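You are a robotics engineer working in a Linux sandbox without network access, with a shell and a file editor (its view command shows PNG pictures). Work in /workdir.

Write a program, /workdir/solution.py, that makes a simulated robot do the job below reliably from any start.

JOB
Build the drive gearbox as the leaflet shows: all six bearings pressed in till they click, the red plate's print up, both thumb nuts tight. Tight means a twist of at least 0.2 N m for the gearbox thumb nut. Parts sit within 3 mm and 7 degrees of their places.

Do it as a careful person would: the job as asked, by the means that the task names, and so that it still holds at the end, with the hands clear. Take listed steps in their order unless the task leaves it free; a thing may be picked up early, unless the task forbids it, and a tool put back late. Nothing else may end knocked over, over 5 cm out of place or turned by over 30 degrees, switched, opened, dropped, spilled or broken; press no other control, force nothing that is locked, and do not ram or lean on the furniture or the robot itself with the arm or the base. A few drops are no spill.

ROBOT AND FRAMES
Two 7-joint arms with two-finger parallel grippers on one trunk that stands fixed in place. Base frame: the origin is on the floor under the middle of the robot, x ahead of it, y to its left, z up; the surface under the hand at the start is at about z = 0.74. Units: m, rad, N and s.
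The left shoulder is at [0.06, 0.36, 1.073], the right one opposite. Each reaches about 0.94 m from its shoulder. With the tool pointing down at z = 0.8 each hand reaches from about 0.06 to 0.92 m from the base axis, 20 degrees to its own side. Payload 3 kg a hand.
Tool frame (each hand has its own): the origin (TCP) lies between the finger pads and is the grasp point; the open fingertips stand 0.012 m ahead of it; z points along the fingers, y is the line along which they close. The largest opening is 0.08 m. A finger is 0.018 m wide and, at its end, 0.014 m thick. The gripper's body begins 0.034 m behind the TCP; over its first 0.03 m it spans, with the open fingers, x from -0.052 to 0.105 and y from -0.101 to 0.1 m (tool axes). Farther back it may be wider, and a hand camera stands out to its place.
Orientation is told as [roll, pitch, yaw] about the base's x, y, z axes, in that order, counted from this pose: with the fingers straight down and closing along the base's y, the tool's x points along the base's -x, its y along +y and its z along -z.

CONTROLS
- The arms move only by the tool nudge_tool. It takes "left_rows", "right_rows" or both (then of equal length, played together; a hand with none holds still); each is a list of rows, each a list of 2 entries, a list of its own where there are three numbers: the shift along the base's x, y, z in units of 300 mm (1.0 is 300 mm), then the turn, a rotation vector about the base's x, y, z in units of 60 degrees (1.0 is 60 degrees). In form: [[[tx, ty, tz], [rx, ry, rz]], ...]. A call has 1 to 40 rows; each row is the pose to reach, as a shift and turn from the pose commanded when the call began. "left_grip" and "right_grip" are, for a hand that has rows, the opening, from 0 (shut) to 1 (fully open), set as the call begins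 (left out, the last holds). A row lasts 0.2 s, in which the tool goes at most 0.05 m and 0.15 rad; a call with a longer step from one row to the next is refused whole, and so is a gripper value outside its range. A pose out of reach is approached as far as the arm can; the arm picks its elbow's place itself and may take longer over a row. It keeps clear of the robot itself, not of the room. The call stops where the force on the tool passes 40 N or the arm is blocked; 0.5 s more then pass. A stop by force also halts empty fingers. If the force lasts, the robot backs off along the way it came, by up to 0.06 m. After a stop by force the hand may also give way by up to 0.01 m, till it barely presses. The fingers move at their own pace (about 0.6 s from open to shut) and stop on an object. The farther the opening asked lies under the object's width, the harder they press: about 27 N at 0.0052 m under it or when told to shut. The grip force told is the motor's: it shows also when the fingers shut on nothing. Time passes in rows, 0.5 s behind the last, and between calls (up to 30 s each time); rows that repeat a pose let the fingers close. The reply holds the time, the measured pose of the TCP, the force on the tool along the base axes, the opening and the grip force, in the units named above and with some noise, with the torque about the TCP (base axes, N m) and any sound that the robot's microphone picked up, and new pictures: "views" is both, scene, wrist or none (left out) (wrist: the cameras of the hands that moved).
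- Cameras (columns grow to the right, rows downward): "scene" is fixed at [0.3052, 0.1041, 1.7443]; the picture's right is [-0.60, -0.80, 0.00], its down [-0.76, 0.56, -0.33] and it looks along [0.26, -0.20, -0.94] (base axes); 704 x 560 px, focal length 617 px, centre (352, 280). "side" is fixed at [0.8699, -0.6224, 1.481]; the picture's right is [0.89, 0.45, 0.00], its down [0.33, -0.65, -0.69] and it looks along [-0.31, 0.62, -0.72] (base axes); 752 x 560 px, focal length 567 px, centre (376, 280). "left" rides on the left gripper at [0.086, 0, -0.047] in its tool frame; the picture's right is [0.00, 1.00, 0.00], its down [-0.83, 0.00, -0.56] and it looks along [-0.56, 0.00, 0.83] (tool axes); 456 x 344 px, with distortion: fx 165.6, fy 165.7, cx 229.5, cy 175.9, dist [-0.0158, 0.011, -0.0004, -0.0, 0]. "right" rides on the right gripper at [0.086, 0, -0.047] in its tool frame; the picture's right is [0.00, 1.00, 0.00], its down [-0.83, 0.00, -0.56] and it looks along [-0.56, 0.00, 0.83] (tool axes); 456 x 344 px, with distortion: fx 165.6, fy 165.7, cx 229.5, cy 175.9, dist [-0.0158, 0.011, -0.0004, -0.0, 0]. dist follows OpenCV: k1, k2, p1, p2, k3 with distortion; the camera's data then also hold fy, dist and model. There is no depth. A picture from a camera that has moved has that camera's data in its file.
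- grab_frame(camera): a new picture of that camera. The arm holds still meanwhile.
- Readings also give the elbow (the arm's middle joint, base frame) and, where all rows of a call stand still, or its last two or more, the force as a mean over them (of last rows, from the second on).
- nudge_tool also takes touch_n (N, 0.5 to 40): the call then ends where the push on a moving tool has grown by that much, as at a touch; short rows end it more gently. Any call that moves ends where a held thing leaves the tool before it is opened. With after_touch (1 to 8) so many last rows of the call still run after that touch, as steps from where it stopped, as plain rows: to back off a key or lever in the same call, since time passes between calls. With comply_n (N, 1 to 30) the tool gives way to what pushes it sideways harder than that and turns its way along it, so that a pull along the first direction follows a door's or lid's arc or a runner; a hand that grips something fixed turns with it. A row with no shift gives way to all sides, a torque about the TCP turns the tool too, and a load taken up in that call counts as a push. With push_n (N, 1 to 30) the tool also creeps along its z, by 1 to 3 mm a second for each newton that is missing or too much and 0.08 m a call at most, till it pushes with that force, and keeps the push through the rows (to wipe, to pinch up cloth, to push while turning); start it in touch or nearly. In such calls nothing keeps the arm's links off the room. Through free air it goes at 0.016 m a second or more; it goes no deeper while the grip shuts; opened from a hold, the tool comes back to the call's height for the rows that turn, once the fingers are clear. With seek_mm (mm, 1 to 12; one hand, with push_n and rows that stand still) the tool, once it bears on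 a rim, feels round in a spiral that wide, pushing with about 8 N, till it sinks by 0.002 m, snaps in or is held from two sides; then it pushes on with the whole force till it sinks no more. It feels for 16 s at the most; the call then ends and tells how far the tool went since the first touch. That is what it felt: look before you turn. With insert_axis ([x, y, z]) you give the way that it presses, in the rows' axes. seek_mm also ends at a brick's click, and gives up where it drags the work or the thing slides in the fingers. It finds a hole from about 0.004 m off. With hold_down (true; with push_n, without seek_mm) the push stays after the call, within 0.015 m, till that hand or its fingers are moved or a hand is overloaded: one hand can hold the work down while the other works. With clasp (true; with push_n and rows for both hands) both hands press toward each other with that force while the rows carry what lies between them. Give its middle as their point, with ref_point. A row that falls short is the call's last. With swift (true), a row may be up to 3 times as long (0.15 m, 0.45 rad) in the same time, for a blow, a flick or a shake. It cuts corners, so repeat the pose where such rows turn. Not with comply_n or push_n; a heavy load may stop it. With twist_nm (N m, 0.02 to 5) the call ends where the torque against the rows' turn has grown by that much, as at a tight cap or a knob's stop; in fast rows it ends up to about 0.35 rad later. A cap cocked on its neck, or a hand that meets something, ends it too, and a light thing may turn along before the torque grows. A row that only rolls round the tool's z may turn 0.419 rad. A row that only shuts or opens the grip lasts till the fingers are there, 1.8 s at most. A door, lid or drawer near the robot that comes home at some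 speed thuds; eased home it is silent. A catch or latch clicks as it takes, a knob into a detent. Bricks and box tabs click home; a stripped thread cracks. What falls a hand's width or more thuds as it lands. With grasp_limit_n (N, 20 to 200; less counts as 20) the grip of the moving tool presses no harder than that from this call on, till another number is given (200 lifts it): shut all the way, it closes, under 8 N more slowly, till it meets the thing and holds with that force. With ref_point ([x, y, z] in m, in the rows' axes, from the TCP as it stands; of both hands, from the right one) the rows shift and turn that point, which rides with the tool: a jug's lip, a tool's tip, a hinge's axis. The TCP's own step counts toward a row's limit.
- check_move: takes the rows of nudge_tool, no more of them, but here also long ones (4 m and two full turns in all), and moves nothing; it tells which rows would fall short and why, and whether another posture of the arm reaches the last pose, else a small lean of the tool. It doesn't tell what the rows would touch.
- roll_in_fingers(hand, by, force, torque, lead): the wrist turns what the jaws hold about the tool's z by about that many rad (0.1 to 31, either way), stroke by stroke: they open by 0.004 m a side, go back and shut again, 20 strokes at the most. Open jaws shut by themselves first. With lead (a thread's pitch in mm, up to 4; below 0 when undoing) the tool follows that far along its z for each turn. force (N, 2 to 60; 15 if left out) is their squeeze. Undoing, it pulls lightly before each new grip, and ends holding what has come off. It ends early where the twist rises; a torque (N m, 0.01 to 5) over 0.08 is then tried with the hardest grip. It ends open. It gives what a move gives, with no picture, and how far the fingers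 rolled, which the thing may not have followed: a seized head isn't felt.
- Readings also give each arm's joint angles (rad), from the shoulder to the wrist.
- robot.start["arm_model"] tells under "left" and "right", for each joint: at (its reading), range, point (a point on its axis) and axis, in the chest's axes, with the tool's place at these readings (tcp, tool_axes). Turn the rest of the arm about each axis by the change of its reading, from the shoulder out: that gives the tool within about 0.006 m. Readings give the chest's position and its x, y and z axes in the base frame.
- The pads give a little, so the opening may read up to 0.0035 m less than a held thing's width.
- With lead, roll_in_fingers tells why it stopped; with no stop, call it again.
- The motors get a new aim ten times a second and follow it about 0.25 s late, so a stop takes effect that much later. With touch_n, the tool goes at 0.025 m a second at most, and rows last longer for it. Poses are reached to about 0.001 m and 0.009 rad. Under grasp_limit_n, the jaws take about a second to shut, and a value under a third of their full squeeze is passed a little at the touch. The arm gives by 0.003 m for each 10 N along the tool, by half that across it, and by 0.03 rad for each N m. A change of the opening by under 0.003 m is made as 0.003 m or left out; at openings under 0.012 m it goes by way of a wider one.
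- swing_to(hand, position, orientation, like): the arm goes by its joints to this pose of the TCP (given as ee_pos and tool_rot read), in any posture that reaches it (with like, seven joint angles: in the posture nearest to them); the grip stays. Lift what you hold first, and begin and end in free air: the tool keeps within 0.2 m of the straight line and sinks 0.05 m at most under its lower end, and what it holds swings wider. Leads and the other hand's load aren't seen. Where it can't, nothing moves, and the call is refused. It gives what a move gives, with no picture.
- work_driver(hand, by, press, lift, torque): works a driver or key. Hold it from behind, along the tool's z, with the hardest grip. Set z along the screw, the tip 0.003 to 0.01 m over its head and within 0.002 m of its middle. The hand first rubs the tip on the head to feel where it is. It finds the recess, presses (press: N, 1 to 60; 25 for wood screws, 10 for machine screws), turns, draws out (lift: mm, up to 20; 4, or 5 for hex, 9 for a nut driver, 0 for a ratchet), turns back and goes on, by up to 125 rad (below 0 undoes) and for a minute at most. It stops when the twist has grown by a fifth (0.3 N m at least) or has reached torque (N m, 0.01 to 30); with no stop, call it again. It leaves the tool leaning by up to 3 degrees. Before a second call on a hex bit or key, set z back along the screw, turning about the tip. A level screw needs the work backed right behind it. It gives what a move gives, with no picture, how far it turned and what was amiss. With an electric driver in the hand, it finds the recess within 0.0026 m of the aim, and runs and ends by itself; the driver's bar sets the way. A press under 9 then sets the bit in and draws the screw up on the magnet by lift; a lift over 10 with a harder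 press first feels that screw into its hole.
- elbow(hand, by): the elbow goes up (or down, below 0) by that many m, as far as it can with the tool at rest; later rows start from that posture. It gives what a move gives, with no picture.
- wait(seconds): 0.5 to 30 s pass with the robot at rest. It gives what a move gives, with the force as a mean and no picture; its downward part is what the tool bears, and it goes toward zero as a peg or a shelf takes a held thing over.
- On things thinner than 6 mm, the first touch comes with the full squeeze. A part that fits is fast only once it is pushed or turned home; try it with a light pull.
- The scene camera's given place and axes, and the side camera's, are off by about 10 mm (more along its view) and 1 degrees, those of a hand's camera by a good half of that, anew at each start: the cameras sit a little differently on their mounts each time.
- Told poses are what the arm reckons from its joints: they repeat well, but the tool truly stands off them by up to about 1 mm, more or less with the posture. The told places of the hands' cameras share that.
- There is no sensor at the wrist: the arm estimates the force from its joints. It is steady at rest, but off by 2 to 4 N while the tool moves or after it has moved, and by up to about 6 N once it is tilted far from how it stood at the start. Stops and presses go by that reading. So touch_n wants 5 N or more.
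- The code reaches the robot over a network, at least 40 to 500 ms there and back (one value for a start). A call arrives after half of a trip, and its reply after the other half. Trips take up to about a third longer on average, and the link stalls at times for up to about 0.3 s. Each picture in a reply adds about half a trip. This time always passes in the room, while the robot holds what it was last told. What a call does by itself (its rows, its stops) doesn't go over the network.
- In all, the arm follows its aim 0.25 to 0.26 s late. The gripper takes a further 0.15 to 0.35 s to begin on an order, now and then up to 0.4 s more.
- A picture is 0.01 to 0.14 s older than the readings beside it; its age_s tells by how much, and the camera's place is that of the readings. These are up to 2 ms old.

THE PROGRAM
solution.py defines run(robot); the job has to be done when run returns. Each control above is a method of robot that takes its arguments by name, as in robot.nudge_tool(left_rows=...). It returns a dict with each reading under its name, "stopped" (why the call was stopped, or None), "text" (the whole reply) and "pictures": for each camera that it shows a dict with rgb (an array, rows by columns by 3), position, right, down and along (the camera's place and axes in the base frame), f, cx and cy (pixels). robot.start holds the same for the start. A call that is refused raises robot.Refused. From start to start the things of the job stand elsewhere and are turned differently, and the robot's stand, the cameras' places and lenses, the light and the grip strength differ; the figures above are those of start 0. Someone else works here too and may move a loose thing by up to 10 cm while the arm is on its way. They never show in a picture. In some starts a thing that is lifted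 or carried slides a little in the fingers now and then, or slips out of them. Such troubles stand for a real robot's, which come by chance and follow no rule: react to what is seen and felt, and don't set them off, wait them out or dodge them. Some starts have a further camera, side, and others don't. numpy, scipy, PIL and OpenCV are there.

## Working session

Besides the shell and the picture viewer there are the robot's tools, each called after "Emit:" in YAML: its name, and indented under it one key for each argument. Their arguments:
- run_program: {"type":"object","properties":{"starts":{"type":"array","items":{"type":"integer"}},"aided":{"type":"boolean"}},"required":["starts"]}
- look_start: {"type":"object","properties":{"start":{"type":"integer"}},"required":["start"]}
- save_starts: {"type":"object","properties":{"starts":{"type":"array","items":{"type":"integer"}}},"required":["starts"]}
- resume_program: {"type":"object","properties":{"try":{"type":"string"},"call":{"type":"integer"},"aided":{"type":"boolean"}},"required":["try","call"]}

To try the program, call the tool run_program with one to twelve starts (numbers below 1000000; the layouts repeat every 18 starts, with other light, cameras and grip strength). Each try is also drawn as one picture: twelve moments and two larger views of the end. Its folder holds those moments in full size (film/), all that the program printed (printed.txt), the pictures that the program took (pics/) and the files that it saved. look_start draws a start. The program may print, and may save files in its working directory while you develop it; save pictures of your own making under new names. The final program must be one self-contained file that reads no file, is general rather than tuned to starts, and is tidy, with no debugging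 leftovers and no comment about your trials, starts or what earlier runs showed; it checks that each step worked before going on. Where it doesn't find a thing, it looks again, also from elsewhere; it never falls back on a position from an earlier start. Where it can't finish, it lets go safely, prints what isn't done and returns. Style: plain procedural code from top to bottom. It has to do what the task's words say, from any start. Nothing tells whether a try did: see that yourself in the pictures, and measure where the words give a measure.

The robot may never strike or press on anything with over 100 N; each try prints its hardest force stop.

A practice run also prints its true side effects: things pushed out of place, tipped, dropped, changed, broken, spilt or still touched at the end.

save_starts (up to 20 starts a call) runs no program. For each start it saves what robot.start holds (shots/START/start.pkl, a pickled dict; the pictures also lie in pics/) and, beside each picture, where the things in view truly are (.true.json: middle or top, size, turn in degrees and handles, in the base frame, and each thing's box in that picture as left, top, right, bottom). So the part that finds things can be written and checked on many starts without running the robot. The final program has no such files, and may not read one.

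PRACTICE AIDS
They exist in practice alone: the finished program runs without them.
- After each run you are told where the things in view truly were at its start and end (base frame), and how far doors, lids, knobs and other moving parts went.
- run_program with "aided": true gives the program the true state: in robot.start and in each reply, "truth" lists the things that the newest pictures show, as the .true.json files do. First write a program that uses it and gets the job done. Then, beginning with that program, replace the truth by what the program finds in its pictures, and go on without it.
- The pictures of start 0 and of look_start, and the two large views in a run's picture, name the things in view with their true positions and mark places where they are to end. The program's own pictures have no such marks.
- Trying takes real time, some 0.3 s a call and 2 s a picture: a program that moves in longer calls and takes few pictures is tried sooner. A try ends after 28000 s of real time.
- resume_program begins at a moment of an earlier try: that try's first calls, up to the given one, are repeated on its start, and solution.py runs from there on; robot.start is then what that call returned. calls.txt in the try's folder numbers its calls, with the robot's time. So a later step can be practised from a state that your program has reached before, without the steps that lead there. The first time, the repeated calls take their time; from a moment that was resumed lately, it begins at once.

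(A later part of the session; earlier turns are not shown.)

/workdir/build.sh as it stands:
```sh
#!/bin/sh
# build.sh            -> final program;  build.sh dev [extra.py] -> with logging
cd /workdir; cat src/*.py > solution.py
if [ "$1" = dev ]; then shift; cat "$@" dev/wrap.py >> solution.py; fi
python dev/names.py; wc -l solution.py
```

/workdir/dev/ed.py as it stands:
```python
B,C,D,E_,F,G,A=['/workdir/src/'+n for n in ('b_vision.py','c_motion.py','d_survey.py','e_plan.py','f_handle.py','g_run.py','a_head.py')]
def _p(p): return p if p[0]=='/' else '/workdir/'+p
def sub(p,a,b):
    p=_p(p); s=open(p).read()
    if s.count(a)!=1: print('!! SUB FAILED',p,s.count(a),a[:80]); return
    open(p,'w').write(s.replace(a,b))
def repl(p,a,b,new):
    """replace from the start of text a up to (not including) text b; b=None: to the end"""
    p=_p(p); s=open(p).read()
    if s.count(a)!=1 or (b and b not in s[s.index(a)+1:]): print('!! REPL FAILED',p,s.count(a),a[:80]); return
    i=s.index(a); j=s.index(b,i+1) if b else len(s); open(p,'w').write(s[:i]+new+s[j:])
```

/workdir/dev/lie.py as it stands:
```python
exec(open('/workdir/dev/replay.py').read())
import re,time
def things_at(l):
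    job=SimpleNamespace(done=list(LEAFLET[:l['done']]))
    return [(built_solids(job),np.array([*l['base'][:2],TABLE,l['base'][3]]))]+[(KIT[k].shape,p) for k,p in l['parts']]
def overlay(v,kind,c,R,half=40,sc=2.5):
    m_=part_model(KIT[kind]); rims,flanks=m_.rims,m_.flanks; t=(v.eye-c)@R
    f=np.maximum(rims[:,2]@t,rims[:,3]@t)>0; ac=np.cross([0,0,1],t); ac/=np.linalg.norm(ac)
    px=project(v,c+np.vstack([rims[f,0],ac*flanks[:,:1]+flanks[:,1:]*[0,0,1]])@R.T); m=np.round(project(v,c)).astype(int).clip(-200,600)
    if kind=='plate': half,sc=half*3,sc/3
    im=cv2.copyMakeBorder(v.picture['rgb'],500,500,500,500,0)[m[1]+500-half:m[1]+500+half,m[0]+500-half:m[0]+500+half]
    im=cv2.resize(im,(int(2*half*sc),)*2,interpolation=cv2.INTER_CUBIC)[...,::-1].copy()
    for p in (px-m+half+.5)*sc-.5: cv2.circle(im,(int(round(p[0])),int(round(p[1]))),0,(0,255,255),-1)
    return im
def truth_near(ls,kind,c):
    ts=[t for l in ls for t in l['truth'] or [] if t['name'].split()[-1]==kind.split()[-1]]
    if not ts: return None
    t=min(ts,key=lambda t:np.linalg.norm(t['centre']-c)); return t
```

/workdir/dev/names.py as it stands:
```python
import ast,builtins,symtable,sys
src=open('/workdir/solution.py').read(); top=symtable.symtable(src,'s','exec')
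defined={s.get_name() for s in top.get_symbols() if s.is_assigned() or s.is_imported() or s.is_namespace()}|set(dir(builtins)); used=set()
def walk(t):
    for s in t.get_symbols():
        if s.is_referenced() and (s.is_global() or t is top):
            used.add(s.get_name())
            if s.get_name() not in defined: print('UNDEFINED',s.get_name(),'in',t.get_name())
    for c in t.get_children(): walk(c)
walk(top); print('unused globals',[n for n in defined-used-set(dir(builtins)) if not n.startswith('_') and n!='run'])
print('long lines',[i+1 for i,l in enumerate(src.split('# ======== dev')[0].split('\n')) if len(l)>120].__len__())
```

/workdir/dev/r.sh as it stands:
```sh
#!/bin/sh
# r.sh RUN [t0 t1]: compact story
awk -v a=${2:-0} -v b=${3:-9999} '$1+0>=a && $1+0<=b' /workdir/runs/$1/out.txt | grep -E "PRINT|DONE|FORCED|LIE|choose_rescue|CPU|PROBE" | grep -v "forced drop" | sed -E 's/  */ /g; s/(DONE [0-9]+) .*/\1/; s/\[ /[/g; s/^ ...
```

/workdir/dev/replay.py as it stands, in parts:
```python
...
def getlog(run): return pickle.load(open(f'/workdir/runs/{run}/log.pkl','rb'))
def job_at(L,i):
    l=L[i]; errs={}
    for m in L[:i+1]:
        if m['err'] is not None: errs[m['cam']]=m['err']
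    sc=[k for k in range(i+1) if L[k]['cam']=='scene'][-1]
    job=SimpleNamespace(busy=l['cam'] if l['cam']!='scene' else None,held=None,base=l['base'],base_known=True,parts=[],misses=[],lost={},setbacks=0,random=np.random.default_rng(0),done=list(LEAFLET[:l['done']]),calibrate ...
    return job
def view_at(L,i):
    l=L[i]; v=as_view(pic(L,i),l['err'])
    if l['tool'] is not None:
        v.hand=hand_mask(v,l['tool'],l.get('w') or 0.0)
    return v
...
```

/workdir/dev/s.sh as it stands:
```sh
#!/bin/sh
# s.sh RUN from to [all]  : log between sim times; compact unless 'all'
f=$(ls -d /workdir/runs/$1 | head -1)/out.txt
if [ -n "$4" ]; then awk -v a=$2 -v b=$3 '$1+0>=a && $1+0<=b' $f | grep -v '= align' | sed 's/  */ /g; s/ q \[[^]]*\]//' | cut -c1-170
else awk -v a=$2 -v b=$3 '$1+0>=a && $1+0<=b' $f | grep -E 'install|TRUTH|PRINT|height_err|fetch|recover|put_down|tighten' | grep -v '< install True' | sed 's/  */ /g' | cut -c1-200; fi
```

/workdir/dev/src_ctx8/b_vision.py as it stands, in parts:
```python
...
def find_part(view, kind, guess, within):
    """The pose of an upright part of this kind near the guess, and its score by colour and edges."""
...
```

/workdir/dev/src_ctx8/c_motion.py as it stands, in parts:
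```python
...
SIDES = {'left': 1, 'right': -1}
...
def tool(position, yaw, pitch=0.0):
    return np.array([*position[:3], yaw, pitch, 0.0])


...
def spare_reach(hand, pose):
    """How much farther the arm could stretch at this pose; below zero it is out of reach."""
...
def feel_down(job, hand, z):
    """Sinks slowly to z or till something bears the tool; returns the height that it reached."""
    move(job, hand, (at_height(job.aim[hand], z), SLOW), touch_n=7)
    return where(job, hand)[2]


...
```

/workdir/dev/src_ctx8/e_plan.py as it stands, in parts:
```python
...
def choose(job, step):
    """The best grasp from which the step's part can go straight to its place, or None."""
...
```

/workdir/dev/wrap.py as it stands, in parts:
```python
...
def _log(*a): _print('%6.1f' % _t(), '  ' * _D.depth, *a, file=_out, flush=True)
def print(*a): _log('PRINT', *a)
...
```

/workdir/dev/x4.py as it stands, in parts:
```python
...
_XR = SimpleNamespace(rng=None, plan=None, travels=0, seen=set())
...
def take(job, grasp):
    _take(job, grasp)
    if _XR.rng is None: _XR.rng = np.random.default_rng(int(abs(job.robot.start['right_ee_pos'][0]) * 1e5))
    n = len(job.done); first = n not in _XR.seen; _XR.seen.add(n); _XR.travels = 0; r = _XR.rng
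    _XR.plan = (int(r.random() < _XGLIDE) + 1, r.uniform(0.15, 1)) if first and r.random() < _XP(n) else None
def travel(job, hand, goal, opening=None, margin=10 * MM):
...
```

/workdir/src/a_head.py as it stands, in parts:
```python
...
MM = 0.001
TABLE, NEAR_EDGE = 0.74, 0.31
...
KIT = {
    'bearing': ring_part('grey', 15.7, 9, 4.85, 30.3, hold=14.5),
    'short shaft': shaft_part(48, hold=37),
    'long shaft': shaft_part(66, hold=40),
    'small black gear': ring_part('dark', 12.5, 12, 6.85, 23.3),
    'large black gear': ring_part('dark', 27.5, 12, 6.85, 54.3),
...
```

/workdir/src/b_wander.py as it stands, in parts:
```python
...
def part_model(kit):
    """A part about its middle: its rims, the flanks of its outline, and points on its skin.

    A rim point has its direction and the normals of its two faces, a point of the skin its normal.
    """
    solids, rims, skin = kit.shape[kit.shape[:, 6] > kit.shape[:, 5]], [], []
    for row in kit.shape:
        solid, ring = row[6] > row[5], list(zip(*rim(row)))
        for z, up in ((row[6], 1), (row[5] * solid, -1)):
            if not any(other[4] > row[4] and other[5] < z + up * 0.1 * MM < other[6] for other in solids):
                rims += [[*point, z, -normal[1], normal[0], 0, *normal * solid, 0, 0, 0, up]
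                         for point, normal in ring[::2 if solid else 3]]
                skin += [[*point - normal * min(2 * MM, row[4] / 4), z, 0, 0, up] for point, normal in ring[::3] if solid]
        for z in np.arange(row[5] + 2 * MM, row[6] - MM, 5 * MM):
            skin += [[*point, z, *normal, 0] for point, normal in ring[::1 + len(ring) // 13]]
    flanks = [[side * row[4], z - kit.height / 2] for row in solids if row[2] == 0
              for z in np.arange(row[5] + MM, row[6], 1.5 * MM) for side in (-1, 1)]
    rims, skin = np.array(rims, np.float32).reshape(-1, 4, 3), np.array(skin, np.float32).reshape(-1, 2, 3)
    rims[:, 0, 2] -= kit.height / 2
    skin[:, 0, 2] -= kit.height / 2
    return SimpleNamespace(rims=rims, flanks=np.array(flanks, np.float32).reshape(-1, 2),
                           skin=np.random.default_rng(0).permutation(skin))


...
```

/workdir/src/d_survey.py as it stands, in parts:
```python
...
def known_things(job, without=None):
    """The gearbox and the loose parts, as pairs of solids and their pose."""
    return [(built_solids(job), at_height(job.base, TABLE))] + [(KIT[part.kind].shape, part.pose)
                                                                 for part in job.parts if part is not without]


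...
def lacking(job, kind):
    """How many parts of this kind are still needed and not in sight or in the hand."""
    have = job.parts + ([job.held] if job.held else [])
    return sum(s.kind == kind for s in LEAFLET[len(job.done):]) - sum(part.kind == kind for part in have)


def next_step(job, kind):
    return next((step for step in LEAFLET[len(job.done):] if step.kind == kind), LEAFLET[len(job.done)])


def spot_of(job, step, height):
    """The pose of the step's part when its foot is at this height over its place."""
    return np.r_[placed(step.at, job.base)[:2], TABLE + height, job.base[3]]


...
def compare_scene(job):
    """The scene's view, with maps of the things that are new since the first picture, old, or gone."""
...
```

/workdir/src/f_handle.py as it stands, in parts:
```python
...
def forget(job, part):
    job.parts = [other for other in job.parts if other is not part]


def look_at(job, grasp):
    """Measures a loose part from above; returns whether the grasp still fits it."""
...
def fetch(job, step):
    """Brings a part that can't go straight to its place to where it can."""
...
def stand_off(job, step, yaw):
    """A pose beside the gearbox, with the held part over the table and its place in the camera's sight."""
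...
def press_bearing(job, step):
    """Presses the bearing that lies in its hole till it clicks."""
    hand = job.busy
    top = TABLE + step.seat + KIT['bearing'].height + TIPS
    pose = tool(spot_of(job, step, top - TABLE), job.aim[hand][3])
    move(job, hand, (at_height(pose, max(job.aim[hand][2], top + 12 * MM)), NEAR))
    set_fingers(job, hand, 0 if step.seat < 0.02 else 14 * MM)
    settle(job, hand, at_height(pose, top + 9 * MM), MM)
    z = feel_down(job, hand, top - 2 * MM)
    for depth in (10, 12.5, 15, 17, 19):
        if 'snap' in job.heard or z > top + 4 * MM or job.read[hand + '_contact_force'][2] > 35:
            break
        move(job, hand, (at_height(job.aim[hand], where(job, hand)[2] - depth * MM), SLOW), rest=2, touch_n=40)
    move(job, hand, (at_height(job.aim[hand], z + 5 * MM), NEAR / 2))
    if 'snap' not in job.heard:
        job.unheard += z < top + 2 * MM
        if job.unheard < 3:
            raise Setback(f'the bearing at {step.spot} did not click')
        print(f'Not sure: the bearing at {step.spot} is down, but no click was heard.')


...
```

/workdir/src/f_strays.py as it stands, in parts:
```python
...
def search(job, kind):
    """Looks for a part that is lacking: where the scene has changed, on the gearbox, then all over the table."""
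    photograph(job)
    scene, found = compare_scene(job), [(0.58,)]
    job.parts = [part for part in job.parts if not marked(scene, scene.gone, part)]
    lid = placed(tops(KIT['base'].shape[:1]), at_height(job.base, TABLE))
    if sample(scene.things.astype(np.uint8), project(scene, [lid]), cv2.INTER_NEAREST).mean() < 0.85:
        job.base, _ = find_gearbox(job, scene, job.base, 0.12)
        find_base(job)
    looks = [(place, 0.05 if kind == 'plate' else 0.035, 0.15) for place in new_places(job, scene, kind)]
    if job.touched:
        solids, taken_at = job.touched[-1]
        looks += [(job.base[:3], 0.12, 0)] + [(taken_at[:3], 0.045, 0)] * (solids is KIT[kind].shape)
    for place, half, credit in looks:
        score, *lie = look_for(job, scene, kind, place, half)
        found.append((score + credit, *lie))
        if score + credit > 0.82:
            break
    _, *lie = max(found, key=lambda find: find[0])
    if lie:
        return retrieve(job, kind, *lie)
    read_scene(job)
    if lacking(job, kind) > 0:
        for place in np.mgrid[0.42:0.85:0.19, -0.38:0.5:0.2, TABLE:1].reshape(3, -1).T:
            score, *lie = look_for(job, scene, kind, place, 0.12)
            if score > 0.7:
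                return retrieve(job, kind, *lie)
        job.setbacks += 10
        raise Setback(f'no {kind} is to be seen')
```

```bash
cd /workdir; sed -i 's/cv2.INTER_NEAREST).mean() < 0.85:/cv2.INTER_NEAREST).mean() < 0.8:/' src/f_strays.py; grep -h "did not click" runs/025*/out.txt; t=$(grep "did not click" runs/025_start211/out.txt | awk '{print int($1)}'); dev/s.sh 025_start211 $((t-24)) $t all | cut -c1-150; W=150 dev/r.sh 025_start211 $t $((t+150)); t=$(grep "did not click" runs/025_start210/out.txt | awk '{print int($1)}'); dev/s.sh 025_start210 $((t-24)) $t all | cut -c1-150;  W=150 dev/r.sh 025_start210 $t $((t+150))
```

```text
1123.9  PRINT Step 18: the bearing at OUT did not click.
 210.5  PRINT Step 2: the bearing at MID did not click.
 187.2 . l 4 [684.7 6.2 757.8] [ 0. 0. -2119.] F [0.3 0.2 0.6] T0.04 w40.0 g0 
 188.6 . l 3 [684.4 6.2 753.7] [ -2. 0. -2119.] F [ 0.5 0.6 -0.5] T0.08 w40.0 g0 
 189.8 . l 2 [684.5 6.2 754.1] [ 0. 0. -2119.] F [0.9 1.3 0.5] T0.07 w30.5 g36 
 191.1 offset [ -0.5 0. -14.1 2119. ] 0.0305
 191.1 . l 13 [535.9 -8.7 773.3] [ -2. -3. -2753.] F [0.9 1.8 0.4] T0.02 w30.5 g37 
 194.4 > aim_at bearing@MID
 194.4 . l 1 [536.2 -8.3 773.1] [ -2. 2. -2758.] F [1.1 0.6 0.2] T-0.01 w30.5 g36 
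 195.2 # picture 27 left call 119
 195.2 < aim_at [499.7 41.4 754. 647. ]
 195.2 > enter bearing@MID [499.7 41.4 754. 647. ] -2.755
 195.2 . l 4 [499.1 41.7 779.5] [ -2. 2. -2758.] F [ 0.6 0.1 -1.2] T0.00 w30.5 g36 
 197.0 . l 6 {'touch_n': 7} [499. 40.8 771.8] [ -2. 2. -2758.] F [0.4 1.7 0.9] T0.07 w30.5 g36 
 198.8 . l 2 [499.1 41. 771.9] [ -2. 2. -2758.] F [0.6 1.6 1. ] T0.07 w30.5 g36 
 199.8 . l 5 {'touch_n': 7} [499.5 41. 767.7] [ -2. 2. -2758.] F [1.1 3.3 0.1] T0.06 w30.5 g35 ['stopped in row 5 (']
 201.6 < enter True
 201.6 > slide_home bearing@MID
 201.6 . l 2 {'touch_n': 7} [499.6 40.9 767.6] [ -2. 2. -2758.] F [0.9 3.3 1.9] T0.04 w30.5 g36 
 202.6 < slide_home True
 202.6 > let_go
 202.6 . l 4 [499.3 41.2 767.2] [ -2. 2. -2758.] F [0.2 1.6 0.6] T-0.03 w39.5 g0 
 203.9 . l 2 [499. 41.7 780.7] [ -4. 2. -2758.] F [ 1.1 -0.8 -0.8] T0.05 w39.5 g0 
 204.9 > finish bearing@MID
 204.9 > press_bearing bearing@MID
 204.9 . l 1 [499.1 41.6 781. ] [ -2. 2. -2758.] F [ 1. -0.8 -0.8] T0.03 w39.5 g0 
 205.7 . l 2 [499.1 41.6 780.9] [ -2. 2. -2758.] F [ 1. -0.6 -0.6] T0.04 w0.0 g28 
 207.1 . l 2 [499.1 41.7 777.9] [ -2. 2. -2758.] F [-0.1 -0.2 -0.6] T0.07 w0.0 g28 
 208.1 . l 8 {'touch_n': 7} [499.7 41.7 775.3] [ -4. 2. -2758.] F [ 1.4 0.1 -0.8] T0.07 w0.0 g28 ['stopped in row 4 (']
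 209.5 . l 2 [499.4 41.7 780.5] [ -2. 2. -2758.] F [ 1.6 0.2 -0.3] T-0.01 w0.0 g28 
210 PRINT Step 2: the bearing at MID did not click.
231 LIE bearing [500.5 39.7 753.4] tilt 7 score 0.66 [([0.501, 0.04, 0.753], 0, -59.0)]
248 LIE bearing [500.3 40.4 753.6] tilt 1 score 0.70 [([0.501, 0.04, 0.753], 0, -59.0)]
269 DONE 2
308 DONE 3
337 DONE 4
1103.4 > aim_at bearing@OUT
1103.4 . r 1 [611.3 88.5 831.6] [ -3. 3. 1799.] F [ 2. -0.6 -1.4] T0.06 w30.7 g39 
1104.3 # picture 105 right call 678
1104.3 < aim_at [ 549.2 90.2 812. 1540.6]
1104.3 > enter bearing@OUT [ 549.2 90.2 812. 1540.6] 1.802
1104.3 . r 4 [548.9 89.9 838.6] [ -3. 3. 1799.] F [ 3.1 -0.3 -1.2] T-0.07 w30.7 g39 
1106.9 . r 6 {'touch_n': 7} [549.1 89.8 831. ] [ -3. 3. 1799.] F [ 0.4 -0.7 1.1] T0.02 w30.7 g39 
1108.7 . r 2 [549.1 89.8 830.9] [ -3. 3. 1799.] F [ 0.4 -0.7 1.4] T0.02 w30.7 g39 
1109.8 . r 7 {'touch_n': 7} [549.4 90. 821.2] [ -3. 3. 1799.] F [1. 0.6 0. ] T-0.02 w30.7 g39 
1111.8 < enter True
1111.8 > slide_home bearing@OUT
1111.8 . r 13 {'touch_n': 7} [549.7 89.8 804. ] [ -3. 3. 1799.] F [ 1.4 -0.7 2.3] T-0.02 w30.7 g39 ['stopped in row 13 ']
1115.2 < slide_home True
1115.2 > let_go
1115.2 . r 4 [549.7 89.8 804. ] [ -3. 3. 1799.] F [ 1.4 -0.9 2.4] T-0.01 w39.7 g0 
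1117.1 . r 2 [549.2 89.7 816.9] [ -3. 3. 1799.] F [ 1.1 0. -2.3] T-0.07 w39.7 g0 
1118.1 > finish bearing@OUT
1118.1 > press_bearing bearing@OUT
1118.1 . r 1 [549.3 89.8 816.8] [ -3. 3. 1799.] F [ 0.9 0. -1.9] T-0.06 w39.7 g0 
1118.9 . r 2 [550.1 90.5 816.7] [ -3. 3. 1799.] F [ 0.6 -1.1 -1.1] T-0.09 w13.7 g0 
1120.2 . r 2 [549.3 89.8 813.6] [ -3. 3. 1799.] F [ 2.8 -0.9 -1.9] T-0.04 w13.7 g0 
1121.2 . r 8 {'touch_n': 7} [549.9 89.7 812. ] [ -3. 3. 1799.] F [ 2.1 0.7 -0.8] T-0.03 w13.7 g0 ['stopped in row 5 (']
1122.9 . r 2 [549.9 89.9 816.7] [ -3. 3. 1799.] F [-0.4 1.8 -1.2] T-0.13 w13.7 g0 
1123.9 PRINT Step 18: the bearing at OUT did not click.
1146.9 LIE bearing [550.1 90.1 794.7] tilt 1 score 0.77 [([0.55, 0.089, 0.794], 1, 153.0)]
1165.3 LIE bearing [550.1 89.5 794.3] tilt 4 score 0.75 [([0.55, 0.089, 0.794], 1, 153.0)]
1165.3 = rescue -> left[550.1 89.5 804.8 -1429.1 0. 0. ] final 0.06 c0.6
1211.5 LIE bearing [460.8 180.8 744.6] tilt 2 score 0.96 [([0.46, 0.18, 0.745], 0, 165.0)]
1251.6 DONE 18
```

```bash
cd /workdir; python - <<'E'
exec(open('dev/ed.py').read())
sub(F,"""    z = feel_down(job, hand, top - 2 * MM)
    for depth""","""    z = feel_down(job, hand, top - 2 * MM)
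    if z > top + 4 * MM:   # a bearing that hangs on the rim may sink at a touch
        z = feel_down(job, hand, top - 2 * MM)
    for depth""")
E
cat > dev/x6.py <<'E'

# rescue experiment: flips and drops only
_X6 = SimpleNamespace(script=['drop plate', 'flip nut', 'unflip nut', 'drop long shaft', 'flip bearing', 'unflip bearing', 'drop plate', 'drop long shaft'], fake=False)
_advance, _find_lie = advance, find_lie
def find_lie(views, scene, kind, *a):
    m, R, s = _find_lie(views, scene, kind, *a)
    return m, R * [1, -1, -1] if _X6.fake else R, s
def advance(job):
    if not (job.surveyed and job.errors['scene'].any() and job.base_known and all(p.score >= 0.75 for p in job.parts) and all(lacking(job, k) <= 0 for k in KIT)):
        return _advance(job)
    if not _X6.script: raise RuntimeError('experiment over')
    job.setbacks = 0
    what, kind = _X6.script[0].split(' ', 1); _log('PRINT SCRIPT', what, kind); _X6.fake = what == 'flip'
    if what != 'drop':
        some = [p for p in job.parts if p.kind == kind]
        part = some[-1] if what == 'unflip' else max(some, key=lambda p: max(spare_reach(h, tool(p.pose, 0)) for h in SIDES))
        forget(job, part); job.touched.append((KIT[kind].shape, part.pose)); _X6.script.pop(0)
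        return
    step = next_step(job, kind); choice = choose(job, step)
    if not choice: return fetch(job, step)
    grasp, yaw = choice
    if not look_at(job, grasp): return
    take(job, grasp); _X6.script.pop(0)
    _XR.plan = (1, _XR.rng.uniform(0.05, 0.5) if len(_X6.script) > 3 else _XR.rng.uniform(0.4, 1))
    travel(job, grasp.hand, stand_off(job, step, yaw))
E
cat > /tmp/cfg.py <<'E'
_CAP = 1100; _XGLIDE = 0.5
def _XP(n): return 0
E
cat > dev/t31.py <<'E'
exec(open('/workdir/dev/lie.py').read())
for run,i in [('025_start207',109),('025_start200',119),('025_start209',139),('025_start211',160),('025_start207',118),('025_start207',160)]:
    L=getlog(run); l=L[i]
    job=job_at(L,i); job.parts=[SimpleNamespace(kind=k,pose=p,score=1) for k,p in l['parts']]; job.errors['scene']=[m['err'] for m in L if m['cam']=='scene'][-1]
    job.touched=[(KIT['nut'].shape,np.r_[l['lie'][1][0][:2],TABLE,0])]
    sc=compare_scene(job); step=next_step(job,'nut'); vs=[view_at(L,k) for k in range(i-3,i+1)]
    c,R,s=find_lie(vs,sc,'nut',known_things(job),l['tool'][:3],0.035,spot_of(job,step,step.seat))
    print(run,i,c*1e3,'tilt %.0f score %.2f'%(np.degrees(np.arccos(R[2,2])),s), [ '%.2f'%find_part(v,'nut',np.r_[c[:2],TABLE,0],0.012)[1] for v in vs], [(find_part(v,'nut',np.r_[c[:2],TABLE,0],0.012)[0]-np.r_[c,0])[:2]*1e3 for v in vs[:2]])
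E
python dev/t31.py; ./build.sh dev /tmp/cfg.py dev/x4.py dev/x6.py
```

```text
025_start207 109 [ 406.8 -178.8  746.8] tilt 6 score 1.10 ['1.66', '1.61', '1.52', '1.23'] [array([ 0.1, -0.7]), array([ 0.1, -0.6])]
025_start200 119 [742.3  61.5 746.6] tilt 4 score 1.10 ['1.68', '1.67', '1.67', '1.66'] [array([0.8, 0.1]), array([ 0.8, -0.1])]
025_start209 139 [505.9 -71.6 746.9] tilt 5 score 1.09 ['1.63', '1.65', '1.58', '1.52'] [array([ 0.7, -0.6]), array([ 0.6, -0.9])]
025_start211 160 [505.2 -93.1 747.7] tilt 179 score 1.02 ['1.35', '1.39', '1.32', '1.22'] [array([-1.5, -0.9]), array([-0.7,  1.2])]
025_start207 118 [601.9 -91.8 747.4] tilt 179 score 1.12 ['1.47', '1.45', '1.46', '1.46'] [array([-1.3,  0.8]), array([-1.3, -1.3])]
025_start207 160 [611.9  34.4 747.9] tilt 179 score 1.07 ['1.41', '1.46', '1.44', '1.43'] [array([-1. , -0.9]), array([-0.8,  0.9])]
unused globals []
long lines 20
1958 solution.py
```

```bash
cd /workdir; python - <<'E'
exec(open('dev/ed.py').read())
W='src/b_wander.py'
sub(W,"""                rims += [[*point, z, -normal[1], normal[0], 0, *normal * solid, 0, 0, 0, up]
""","""                overhang = max((other[4] - row[4]) / max(abs(other[5:] - z).min(), MM) for other in solids) * solid
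                rims += [[*point, z, -normal[1], normal[0], 0, *normal * solid, up * overhang, 0, 0, up]
""")
E
python dev/t31.py | cut -c1-70; python - <<'E'
exec(open('/workdir/dev/lie.py').read())
# regression over all small-part finds of run 025
n=0
for run in ['025_start200','025_start209','025_start210','025_start211']:
    L=getlog(run)
    for i,l in enumerate(L):
        if 'lie' not in l or l['lie'][0] in('plate','nut') or l['lie'][1][2]<0.62: continue
        kind,(c0,R0,s0)=l['lie']
        if np.hypot(*(c0-l['tool'][:3])[:2])>0.03: continue
        n+=1
        if n%2: continue
        job=job_at(L,i); job.parts=[SimpleNamespace(kind=k,pose=p,score=1) for k,p in l['parts']]; job.errors['scene']=[m['err'] for m in L if m['cam']=='scene'][-1]
        job.touched=[(KIT[kind].shape,np.r_[c0[:2],TABLE,0])]
        sc=compare_scene(job); step=next_step(job,kind); vs=[view_at(L,k) for k in range(i-3,i+1)]
        c,R,s=find_lie(vs,sc,kind,known_things(job),l['tool'][:3],0.035,spot_of(job,step,step.seat)); t=truth_near(L[i-3:i+1],kind,c)
        print(run[9:],i,kind,(c-c0)*1e3,'tilt %.0f>%.0f score %.2f>%.2f'%(np.degrees(np.arccos(R0[2,2])),np.degrees(np.arccos(R[2,2])),s0,s), t and t['tilt'])
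E
```

```text
025_start207 109 [ 407.1 -179.1  746.8] tilt 3 score 1.15 ['1.66', '1.
025_start200 119 [742.5  61.5 746.8] tilt 3 score 1.17 ['1.68', '1.67'
025_start209 139 [506.4 -71.6 746.9] tilt 4 score 1.15 ['1.63', '1.65'
025_start211 160 [505.2 -93.2 747.6] tilt 179 score 1.02 ['1.35', '1.3
025_start207 118 [602.  -91.9 747.5] tilt 180 score 1.12 ['1.47', '1.4
025_start207 160 [611.9  34.4 747.8] tilt 179 score 1.07 ['1.41', '1.4
200 35 short shaft [ 0.1 -0.  -0. ] tilt 180>180 score 0.78>0.77 0
200 53 large black gear [-0.1  0.1  0.1] tilt 1>2 score 1.00>0.99 0
200 73 small bronze gear [-0.  -0.1 -0.1] tilt 2>2 score 1.13>1.12 0
200 89 standoff [-0.   0.1  0. ] tilt 180>180 score 1.30>1.29 0
209 33 long shaft [ 0.1  0.  -0.1] tilt 90>90 score 0.87>0.86 90
209 50 small black gear [-0.  -0.   0.1] tilt 1>179 score 1.11>1.09 0
209 67 spacer [0.1 0.1 0. ] tilt 1>1 score 1.11>1.11 0
209 85 large bronze gear [ 0.  -0.1  0.1] tilt 0>1 score 1.09>1.08 0
209 99 standoff [-0.  -0.2 -0. ] tilt 90>89 score 1.19>1.19 90
209 113 standoff [ 0.   0.  -0.3] tilt 1>1 score 1.14>1.12 0
210 42 spacer [ 0.1  0.  -0.5] tilt 90>89 score 1.09>1.07 90
210 55 small bronze gear [0.  0.3 0.2] tilt 4>3 score 1.03>1.03 0
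210 73 standoff [-0.1  0.1  0. ] tilt 179>180 score 1.19>1.19 0
210 114 bearing [-0.2  0.8  0.2] tilt 4>1 score 0.75>0.74 1
211 32 bearing [-0.4  0.3  0.1] tilt 7>2 score 0.66>0.66 0
211 49 long shaft [-0.1  0.1  0.2] tilt 0>0 score 0.67>0.67 0
211 57 long shaft [ 0.   0.1 -0.1] tilt 0>0 score 0.78>0.77 0
211 77 large black gear [ 0.  -0.1 -0.1] tilt 3>2 score 1.05>1.03 0
211 102 standoff [-0.  -0.1 -0.5] tilt 89>90 score 1.18>1.18 90
211 116 standoff [-0.   0.1 -0.1] tilt 179>179 score 1.07>1.07 180
```

Emit:
run_program:
  starts: [212,213,214,215]
  aided: true

```text
start 212: the program ran to its end; ended at 1104 s after 615 calls; force stops 0; side effects: none; picture: runs/026_start212/film.png
truly, at the start (base frame, m): gearbox base middle [0.644, -0.054, 0.771], turned -100.0 degrees; front plate middle [0.78, -0.084, 0.757], turned -94.0 degrees; short gear shaft middle [0.736, 0.074, 0.764], turned -97.0 degrees; short gear shaft middle [0.588, 0.103, 0.764], turned -60.0 degrees; long gear shaft middle [0.693, 0.162, 0.78], turned -89.0 degrees; small black gear middle [0.797, -0.27, 0.746], turned 156.0 degrees; large black gear middle [0.501, -0.027, 0.746], turned 52.0 degrees; small bronze gear middle [0.486, -0.171, 0.746], turned -64.0 degrees; large bronze gear middle [0.578, -0.209, 0.746], turned -111.0 degrees; white spacer middle [0.539, -0.105, 0.747], turned 88.0 degrees; white spacer middle [0.722, -0.223, 0.747], turned 18.0 degrees; blue standoff middle [0.506, 0.176, 0.755], turned -3.0 degrees; blue standoff middle [0.521, 0.103, 0.755], turned -15.0 degrees; gearbox bearing middle [0.836, 0.215, 0.745], turned -135.0 degrees; gearbox bearing middle [0.665, -0.191, 0.745], turned -160.0 degrees; gearbox bearing middle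 [0.67, 0.094, 0.745], turned 161.0 degrees
truly, at the end (base frame, m): gearbox base middle [0.644, -0.054, 0.771], turned -100.0 degrees; front plate middle [0.78, -0.086, 0.757], turned -93.0 degrees; short gear shaft middle [0.736, 0.074, 0.764], turned -97.0 degrees; short gear shaft middle [0.588, 0.103, 0.764], turned -60.0 degrees; long gear shaft middle [0.783, 0.169, 0.773], turned -72.0 degrees; small black gear middle [0.797, -0.27, 0.746], turned 156.0 degrees; large black gear middle [0.501, -0.027, 0.746], turned 52.0 degrees; small bronze gear middle [0.486, -0.171, 0.746], turned -64.0 degrees; large bronze gear middle [0.578, -0.209, 0.746], turned -111.0 degrees; white spacer middle [0.539, -0.105, 0.747], turned 88.0 degrees; white spacer middle [0.722, -0.223, 0.747], turned 18.0 degrees; blue standoff middle [0.506, 0.176, 0.755], turned -3.0 degrees; blue standoff middle [0.521, 0.103, 0.755], turned -15.0 degrees; gearbox bearing middle [0.836, 0.215, 0.745], turned -135.0 degrees; gearbox bearing middle [0.665, -0.191, 0.745], turned -160.0 degrees; gearbox bearing middle [0.67, 0.094, 0.745], turned 161.0 degrees
      ^^^^^^^^^^^^^^^^^^^^^^^^^^^^^^
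RuntimeError: time cap

start 213: the program ran to its end; ended at 1105 s after 582 calls; force stops 0; side effects: none; picture: runs/026_start213/film.png
truly, at the start (base frame, m): gearbox base middle [0.64, -0.035, 0.771], turned -90.0 degrees; front plate middle [0.799, 0.054, 0.757], turned -76.0 degrees; short gear shaft middle [0.398, 0.111, 0.764], turned -115.0 degrees; short gear shaft middle [0.517, -0.085, 0.764], turned -156.0 degrees; long gear shaft middle [0.69, 0.212, 0.78], turned -96.0 degrees; small black gear middle [0.841, -0.328, 0.746], turned -91.0 degrees; large black gear middle [0.547, -0.178, 0.746], turned -2.0 degrees; small bronze gear middle [0.698, -0.289, 0.746], turned -126.0 degrees; large bronze gear middle [0.44, -0.185, 0.746], turned -108.0 degrees; white spacer middle [0.82, -0.247, 0.747], turned -49.0 degrees; white spacer middle [0.567, -0.104, 0.747], turned -136.0 degrees; blue standoff middle [0.574, -0.026, 0.755], turned -4.0 degrees; blue standoff middle [0.594, 0.102, 0.755], turned 36.0 degrees; gearbox bearing middle [0.744, 0.295, 0.745], turned 0.0 degrees; gearbox bearing middle [0.567, 0.302, 0.745], turned -38.0 degrees; gearbox bearing middle [0.751, -0.09, 0.745], turned 149.0 degrees
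truly, at the end (base frame, m): gearbox base middle [0.64, -0.035, 0.771], turned -90.0 degrees; front plate middle [0.799, 0.053, 0.757], turned -76.0 degrees; short gear shaft middle [0.398, 0.111, 0.764], turned -115.0 degrees; short gear shaft middle [0.517, -0.085, 0.764], turned -156.0 degrees; long gear shaft middle [0.672, 0.321, 0.773], turned -88.0 degrees; small black gear middle [0.841, -0.328, 0.746], turned -91.0 degrees; large black gear middle [0.547, -0.178, 0.746], turned -2.0 degrees; small bronze gear middle [0.698, -0.289, 0.746], turned -126.0 degrees; large bronze gear middle [0.44, -0.185, 0.746], turned -108.0 degrees; white spacer middle [0.82, -0.247, 0.747], turned -49.0 degrees; white spacer middle [0.567, -0.104, 0.747], turned -136.0 degrees; blue standoff middle [0.574, -0.026, 0.755], turned -4.0 degrees; blue standoff middle [0.594, 0.102, 0.755], turned 36.0 degrees; gearbox bearing middle [0.744, 0.295, 0.745], turned 0.0 degrees; gearbox bearing middle [0.567, 0.302, 0.745], turned -38.0 degrees; gearbox bearing middle [0.751, -0.09, 0.745], turned 149.0 degrees
      ^^^^^^^^^^^^^^^^^^^^^^^^^^^^^^
RuntimeError: time cap

start 214: the program ran to its end; ended at 1050 s after 653 calls; force stops 0; side effects: none; picture: runs/026_start214/film.png
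truly, at the start (base frame, m): gearbox base middle [0.478, -0.003, 0.771], turned -2.0 degrees; front plate middle [0.76, 0.064, 0.757], turned -90.0 degrees; short gear shaft middle [0.692, 0.013, 0.764], turned 97.0 degrees; short gear shaft middle [0.399, 0.229, 0.764], turned 77.0 degrees; long gear shaft middle [0.728, 0.286, 0.78], turned -92.0 degrees; small black gear middle [0.777, -0.211, 0.746], turned -63.0 degrees; large black gear middle [0.513, 0.119, 0.746], turned 139.0 degrees; small bronze gear middle [0.647, -0.198, 0.746], turned -4.0 degrees; large bronze gear middle [0.507, -0.155, 0.746], turned 102.0 degrees; white spacer middle [0.663, -0.112, 0.747], turned -102.0 degrees; white spacer middle [0.585, -0.166, 0.747], turned 55.0 degrees; blue standoff middle [0.673, -0.022, 0.755], turned 19.0 degrees; blue standoff middle [0.685, 0.225, 0.755], turned 63.0 degrees; gearbox bearing middle [0.773, 0.195, 0.745], turned -147.0 degrees; gearbox bearing middle [0.631, 0.039, 0.745], turned -54.0 degrees; gearbox bearing middle [0.457, 0.258, 0.745], turned 88.0 degrees
truly, at the end (base frame, m): gearbox base middle [0.478, -0.003, 0.771], turned -2.0 degrees; front plate middle [0.644, 0.407, 0.743], turned -21.0 degrees; short gear shaft middle [0.692, 0.013, 0.764], turned 97.0 degrees; short gear shaft middle [0.399, 0.229, 0.764], turned 77.0 degrees; long gear shaft middle [0.728, 0.286, 0.78], turned -104.0 degrees; small black gear middle [0.777, -0.211, 0.746], turned -63.0 degrees; large black gear middle [0.513, 0.119, 0.746], turned 139.0 degrees; small bronze gear middle [0.647, -0.198, 0.746], turned -4.0 degrees; large bronze gear middle [0.507, -0.155, 0.746], turned 102.0 degrees; white spacer middle [0.663, -0.112, 0.747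], turned -102.0 degrees; white spacer middle [0.585, -0.166, 0.747], turned 55.0 degrees; blue standoff middle [0.673, -0.022, 0.755], turned 19.0 degrees; blue standoff middle [0.685, 0.225, 0.755], turned 63.0 degrees; gearbox bearing middle [0.773, 0.195, 0.745], turned -147.0 degrees; gearbox bearing middle [0.631, 0.039, 0.745], turned -54.0 degrees; gearbox bearing middle [0.418, 0.301, 0.744], turned 165.0 degrees

start 215: the program ran to its end; ended at 1103 s after 594 calls; force stops 0; side effects: none; picture: runs/026_start215/film.png
truly, at the start (base frame, m): gearbox base middle [0.57, 0.089, 0.771], turned -91.0 degrees; front plate middle [0.76, 0.114, 0.757], turned -90.0 degrees; short gear shaft middle [0.638, 0.152, 0.764], turned 94.0 degrees; short gear shaft middle [0.66, 0.231, 0.764], turned -34.0 degrees; long gear shaft middle [0.689, 0.341, 0.78], turned -103.0 degrees; small black gear middle [0.465, 0.081, 0.746], turned -55.0 degrees; large black gear middle [0.427, -0.088, 0.746], turned 102.0 degrees; small bronze gear middle [0.525, -0.126, 0.746], turned -107.0 degrees; large bronze gear middle [0.807, -0.165, 0.746], turned 73.0 degrees; white spacer middle [0.435, 0.153, 0.747], turned 129.0 degrees; white spacer middle [0.771, -0.084, 0.747], turned -144.0 degrees; blue standoff middle [0.69, 0.068, 0.755], turned -72.0 degrees; blue standoff middle [0.523, 0.404, 0.755], turned -39.0 degrees; gearbox bearing middle [0.617, -0.072, 0.745], turned -109.0 degrees; gearbox bearing middle [0.361, 0.121, 0.745], turned 7.0 degrees; gearbox bearing middle [0.562, 0.232, 0.745], turned -165.0 degrees
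truly, at the end (base frame, m): 
      ^^^^^^^^^^^^^^^^^^^^^^^^^^^^^^
RuntimeError: time cap
```

```bash
cd /workdir; for s in 212 213; do echo == $s; W=125 dev/r.sh 026_start$s; done
```

```text
== 212
87 PRINT SCRIPT drop plate
105 FORCED plate 1
128 LIE plate [779. -84.5 756.8] tilt 0 score 1.22 [([0.78, -0.086, 0.757], 0, -93.0)]
128 PRINT SCRIPT flip nut
154 LIE nut [590.5 264.1 747.2] tilt 178 score 1.13 []
154 = rescue -> left[590.5 264.1 757.7 -2068.1 -523.6 0. ] final 1.08 c4.0
203 LIE nut [592.5 379.9 747.1] tilt 177 score 1.12 []
203 = rescue -> left[592.5 379.9 757.6 814. -523.6 0. ] final 1.08 c3.8
253 LIE nut [592.7 351.4 752.3] tilt 91 score 1.16 []
253 = rescue -> left[592.7 351.4 756.7 803.7 -523.6 0. ] final 0.85 c1.0
305 LIE nut [597.9 359.1 747.7] tilt 1 score 1.10 []
305 PRINT SCRIPT unflip nut
327 LIE nut [597.8 359.2 747.8] tilt 180 score 1.11 []
327 = rescue -> left[597.8 359.2 758.3 -505.5 -523.6 0. ] final 1.08 c3.9
377 LIE nut [588.5 365.6 752.4] tilt 90 score 1.16 []
377 = rescue -> left[588.5 365.6 756.7 -418.2 -523.6 0. ] final 0.85 c1.0
427 LIE nut [580.1 360.2 746.8] tilt 1 score 1.11 []
427 PRINT SCRIPT drop long shaft
441 FORCED long shaft 1
476 LIE long shaft [782.6 169.6 773.6] tilt 0 score 0.77 [([0.783, 0.169, 0.773], 0, -72.0)]
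492 LIE long shaft [783.4 170.1 772.1] tilt 178 score 0.38 [([0.783, 0.169, 0.773], 0, -72.0)]
510 LIE long shaft [766. -114.7 793.8] tilt 170 score 0.55 []
536 LIE long shaft [752.8 -88. 762.1] tilt 90 score 0.36 []
559 LIE long shaft [786.9 90.7 774. ] tilt 171 score 0.53 []
577 LIE long shaft [806.8 94. 771.2] tilt 177 score 0.32 []
593 PRINT Step 1: no long shaft where it was seen.
615 LIE long shaft [782.6 169.4 773.2] tilt 0 score 0.75 [([0.783, 0.169, 0.773], 0, -72.0)]
631 LIE long shaft [782.4 169.5 773.3] tilt 1 score 0.74 [([0.783, 0.169, 0.773], 0, -72.0)]
631 PRINT SCRIPT flip bearing
655 LIE bearing [433.5 -348.2 744.6] tilt 179 score 0.95 []
655 = rescue -> right[433.5 -348.2 755.8 -248.5 -261.8 0. ] final 1.08 c4.1
704 LIE bearing [408.9 -338. 754.9] tilt 102 score 0.70 []
704 = rescue -> right[408.9 -338. 757.9 -329.2 -261.8 0. ] final 0.85 c1.7
756 LIE bearing [383.6 -333.2 744.6] tilt 179 score 0.97 []
756 = rescue -> right[383.6 -333.2 755.8 -1369.1 -261.8 0. ] final 1.08 c4.2
775 PRINT Step 1: the bearing is not between the fingers.
796 LIE bearing [432.9 -282.6 744.6] tilt 179 score 0.95 []
796 = rescue -> right[432.9 -282.6 755.8 -148.1 -261.8 0. ] final 1.08 c4.2
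845 LIE bearing [414.2 -278. 744.6] tilt 179 score 0.96 []
845 = rescue -> right[414.2 -278. 755.8 3361.2 -261.8 0. ] final 1.08 c4.2
894 LIE bearing [384.8 -322. 744.7] tilt 179 score 0.98 []
894 = rescue -> right[384.8 -322. 755.8 -1281.3 -261.8 0. ] final 1.08 c4.2
936 PRINT Step 1: the arm fell short.
948 PRINT Step 1: the arm fell short.
960 PRINT Step 1: the arm fell short.
973 PRINT Step 1: the arm fell short.
985 PRINT Step 1: the arm fell short.
997 PRINT Step 1: the arm fell short.
1010.4 PRINT Step 1: the arm fell short.
1023.3 PRINT Step 1: the arm fell short.
1036.2 PRINT Step 1: the arm fell short.
1049.0 PRINT Step 1: the arm fell short.
1061.1 PRINT Step 1: the arm fell short.
1073.1 PRINT Step 1: the arm fell short.
1085.4 PRINT Step 1: the arm fell short.
1097.1 PRINT Step 1: the arm fell short.
1103.5 CPU 126
== 213
97 PRINT SCRIPT drop plate
110 FORCED plate 1
135 LIE plate [799.5 55.7 756.7] tilt 0 score 1.26 [([0.799, 0.053, 0.757], 0, -76.0)]
135 PRINT SCRIPT flip nut
162 LIE nut [514.1 93.9 746.4] tilt 175 score 1.14 []
162 = rescue -> left[514.1 93.9 756.9 -1046.8 -523.6 0. ] final 1.08 c3.7
215 LIE nut [380.3 50. 752.2] tilt 91 score 1.17 []
215 = rescue -> left[380.3 50. 755.8 -1182.5 -261.8 0. ] final 0.85 c1.3
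269 LIE nut [380.6 39.5 747.9] tilt 1 score 1.11 []
269 PRINT SCRIPT unflip nut
294 LIE nut [380.6 39.5 748. ] tilt 180 score 1.10 []
294 = rescue -> left[380.6 39.5 758.5 704.6 -523.6 0. ] final 1.08 c3.9
354 LIE nut [376.4 49.2 752.3] tilt 91 score 1.20 []
354 = rescue -> left[376.4 49.2 755.8 -1186.4 -261.8 0. ] final 0.85 c1.3
408 LIE nut [381.3 35.6 746.5] tilt 4 score 1.12 []
408 PRINT SCRIPT drop long shaft
425 FORCED long shaft 1
463 LIE long shaft [673.3 321.7 773.3] tilt 1 score 0.77 [([0.672, 0.321, 0.773], 0, -88.0)]
463 PRINT SCRIPT flip bearing
488 LIE bearing [451.8 72.8 744.2] tilt 180 score 0.95 []
488 = rescue -> left[451.8 72.8 755.8 -3700.4 -261.8 0. ] final 1.08 c4.2
541 LIE bearing [365.4 -11.8 744.5] tilt 180 score 0.97 []
541 = rescue -> left[365.4 -11.8 755.8 632.4 -261.8 0. ] final 1.08 c4.2
598 LIE bearing [353.6 -14. 743.9] tilt 179 score 0.94 []
598 = rescue -> left[353.6 -14. 755.8 -1552.2 -261.8 0. ] final 1.08 c4.1
652 LIE bearing [362.9 -25.9 744. ] tilt 180 score 0.94 []
652 = rescue -> left[362.9 -25.9 755.8 -2535.4 -261.8 0. ] final 1.08 c4.2
705 LIE bearing [363.1 -28.9 743.9] tilt 180 score 0.94 []
705 = rescue -> left[363.1 -28.9 755.8 -3036.5 -261.8 0. ] final 1.08 c4.2
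759 LIE bearing [364.4 -28.9 744. ] tilt 180 score 0.93 []
759 = rescue -> left[364.4 -28.9 755.8 -876.2 -261.8 0. ] final 1.08 c4.2
814 LIE bearing [358.1 -26.7 743.8] tilt 180 score 0.93 []
814 = rescue -> left[358.1 -26.7 755.8 -1136.6 -261.8 0. ] final 1.08 c4.2
870 LIE bearing [357.9 -25.6 743.8] tilt 179 score 0.93 []
870 = rescue -> left[357.9 -25.6 755.8 473.2 -261.8 0. ] final 1.08 c4.1
880 PRINT Step 1: the arm fell short.
906 LIE bearing [358.1 -25.6 743.8] tilt 180 score 0.95 []
906 = rescue -> left[358.1 -25.6 754.3 -2702.1 0. 0. ] final 1.08 c4.5
960 LIE bearing [360.2 -35.3 743.9] tilt 180 score 0.93 []
960 = rescue -> left[360.2 -35.3 755.8 -2804.4 -261.8 0. ] final 1.08 c4.2
1014.3 LIE bearing [358.3 -27.4 743.9] tilt 180 score 0.93 []
1014.3 = rescue -> left[358.3 -27.4 755.8 -3007.8 -261.8 0. ] final 1.08 c4.2
1068.5 LIE bearing [358.7 -29.7 743.7] tilt 180 score 0.94 []
1068.5 = rescue -> left[358.7 -29.7 754.2 -3948.6 0. 0. ] final 1.08 c4.5
1105.2 CPU 105
```

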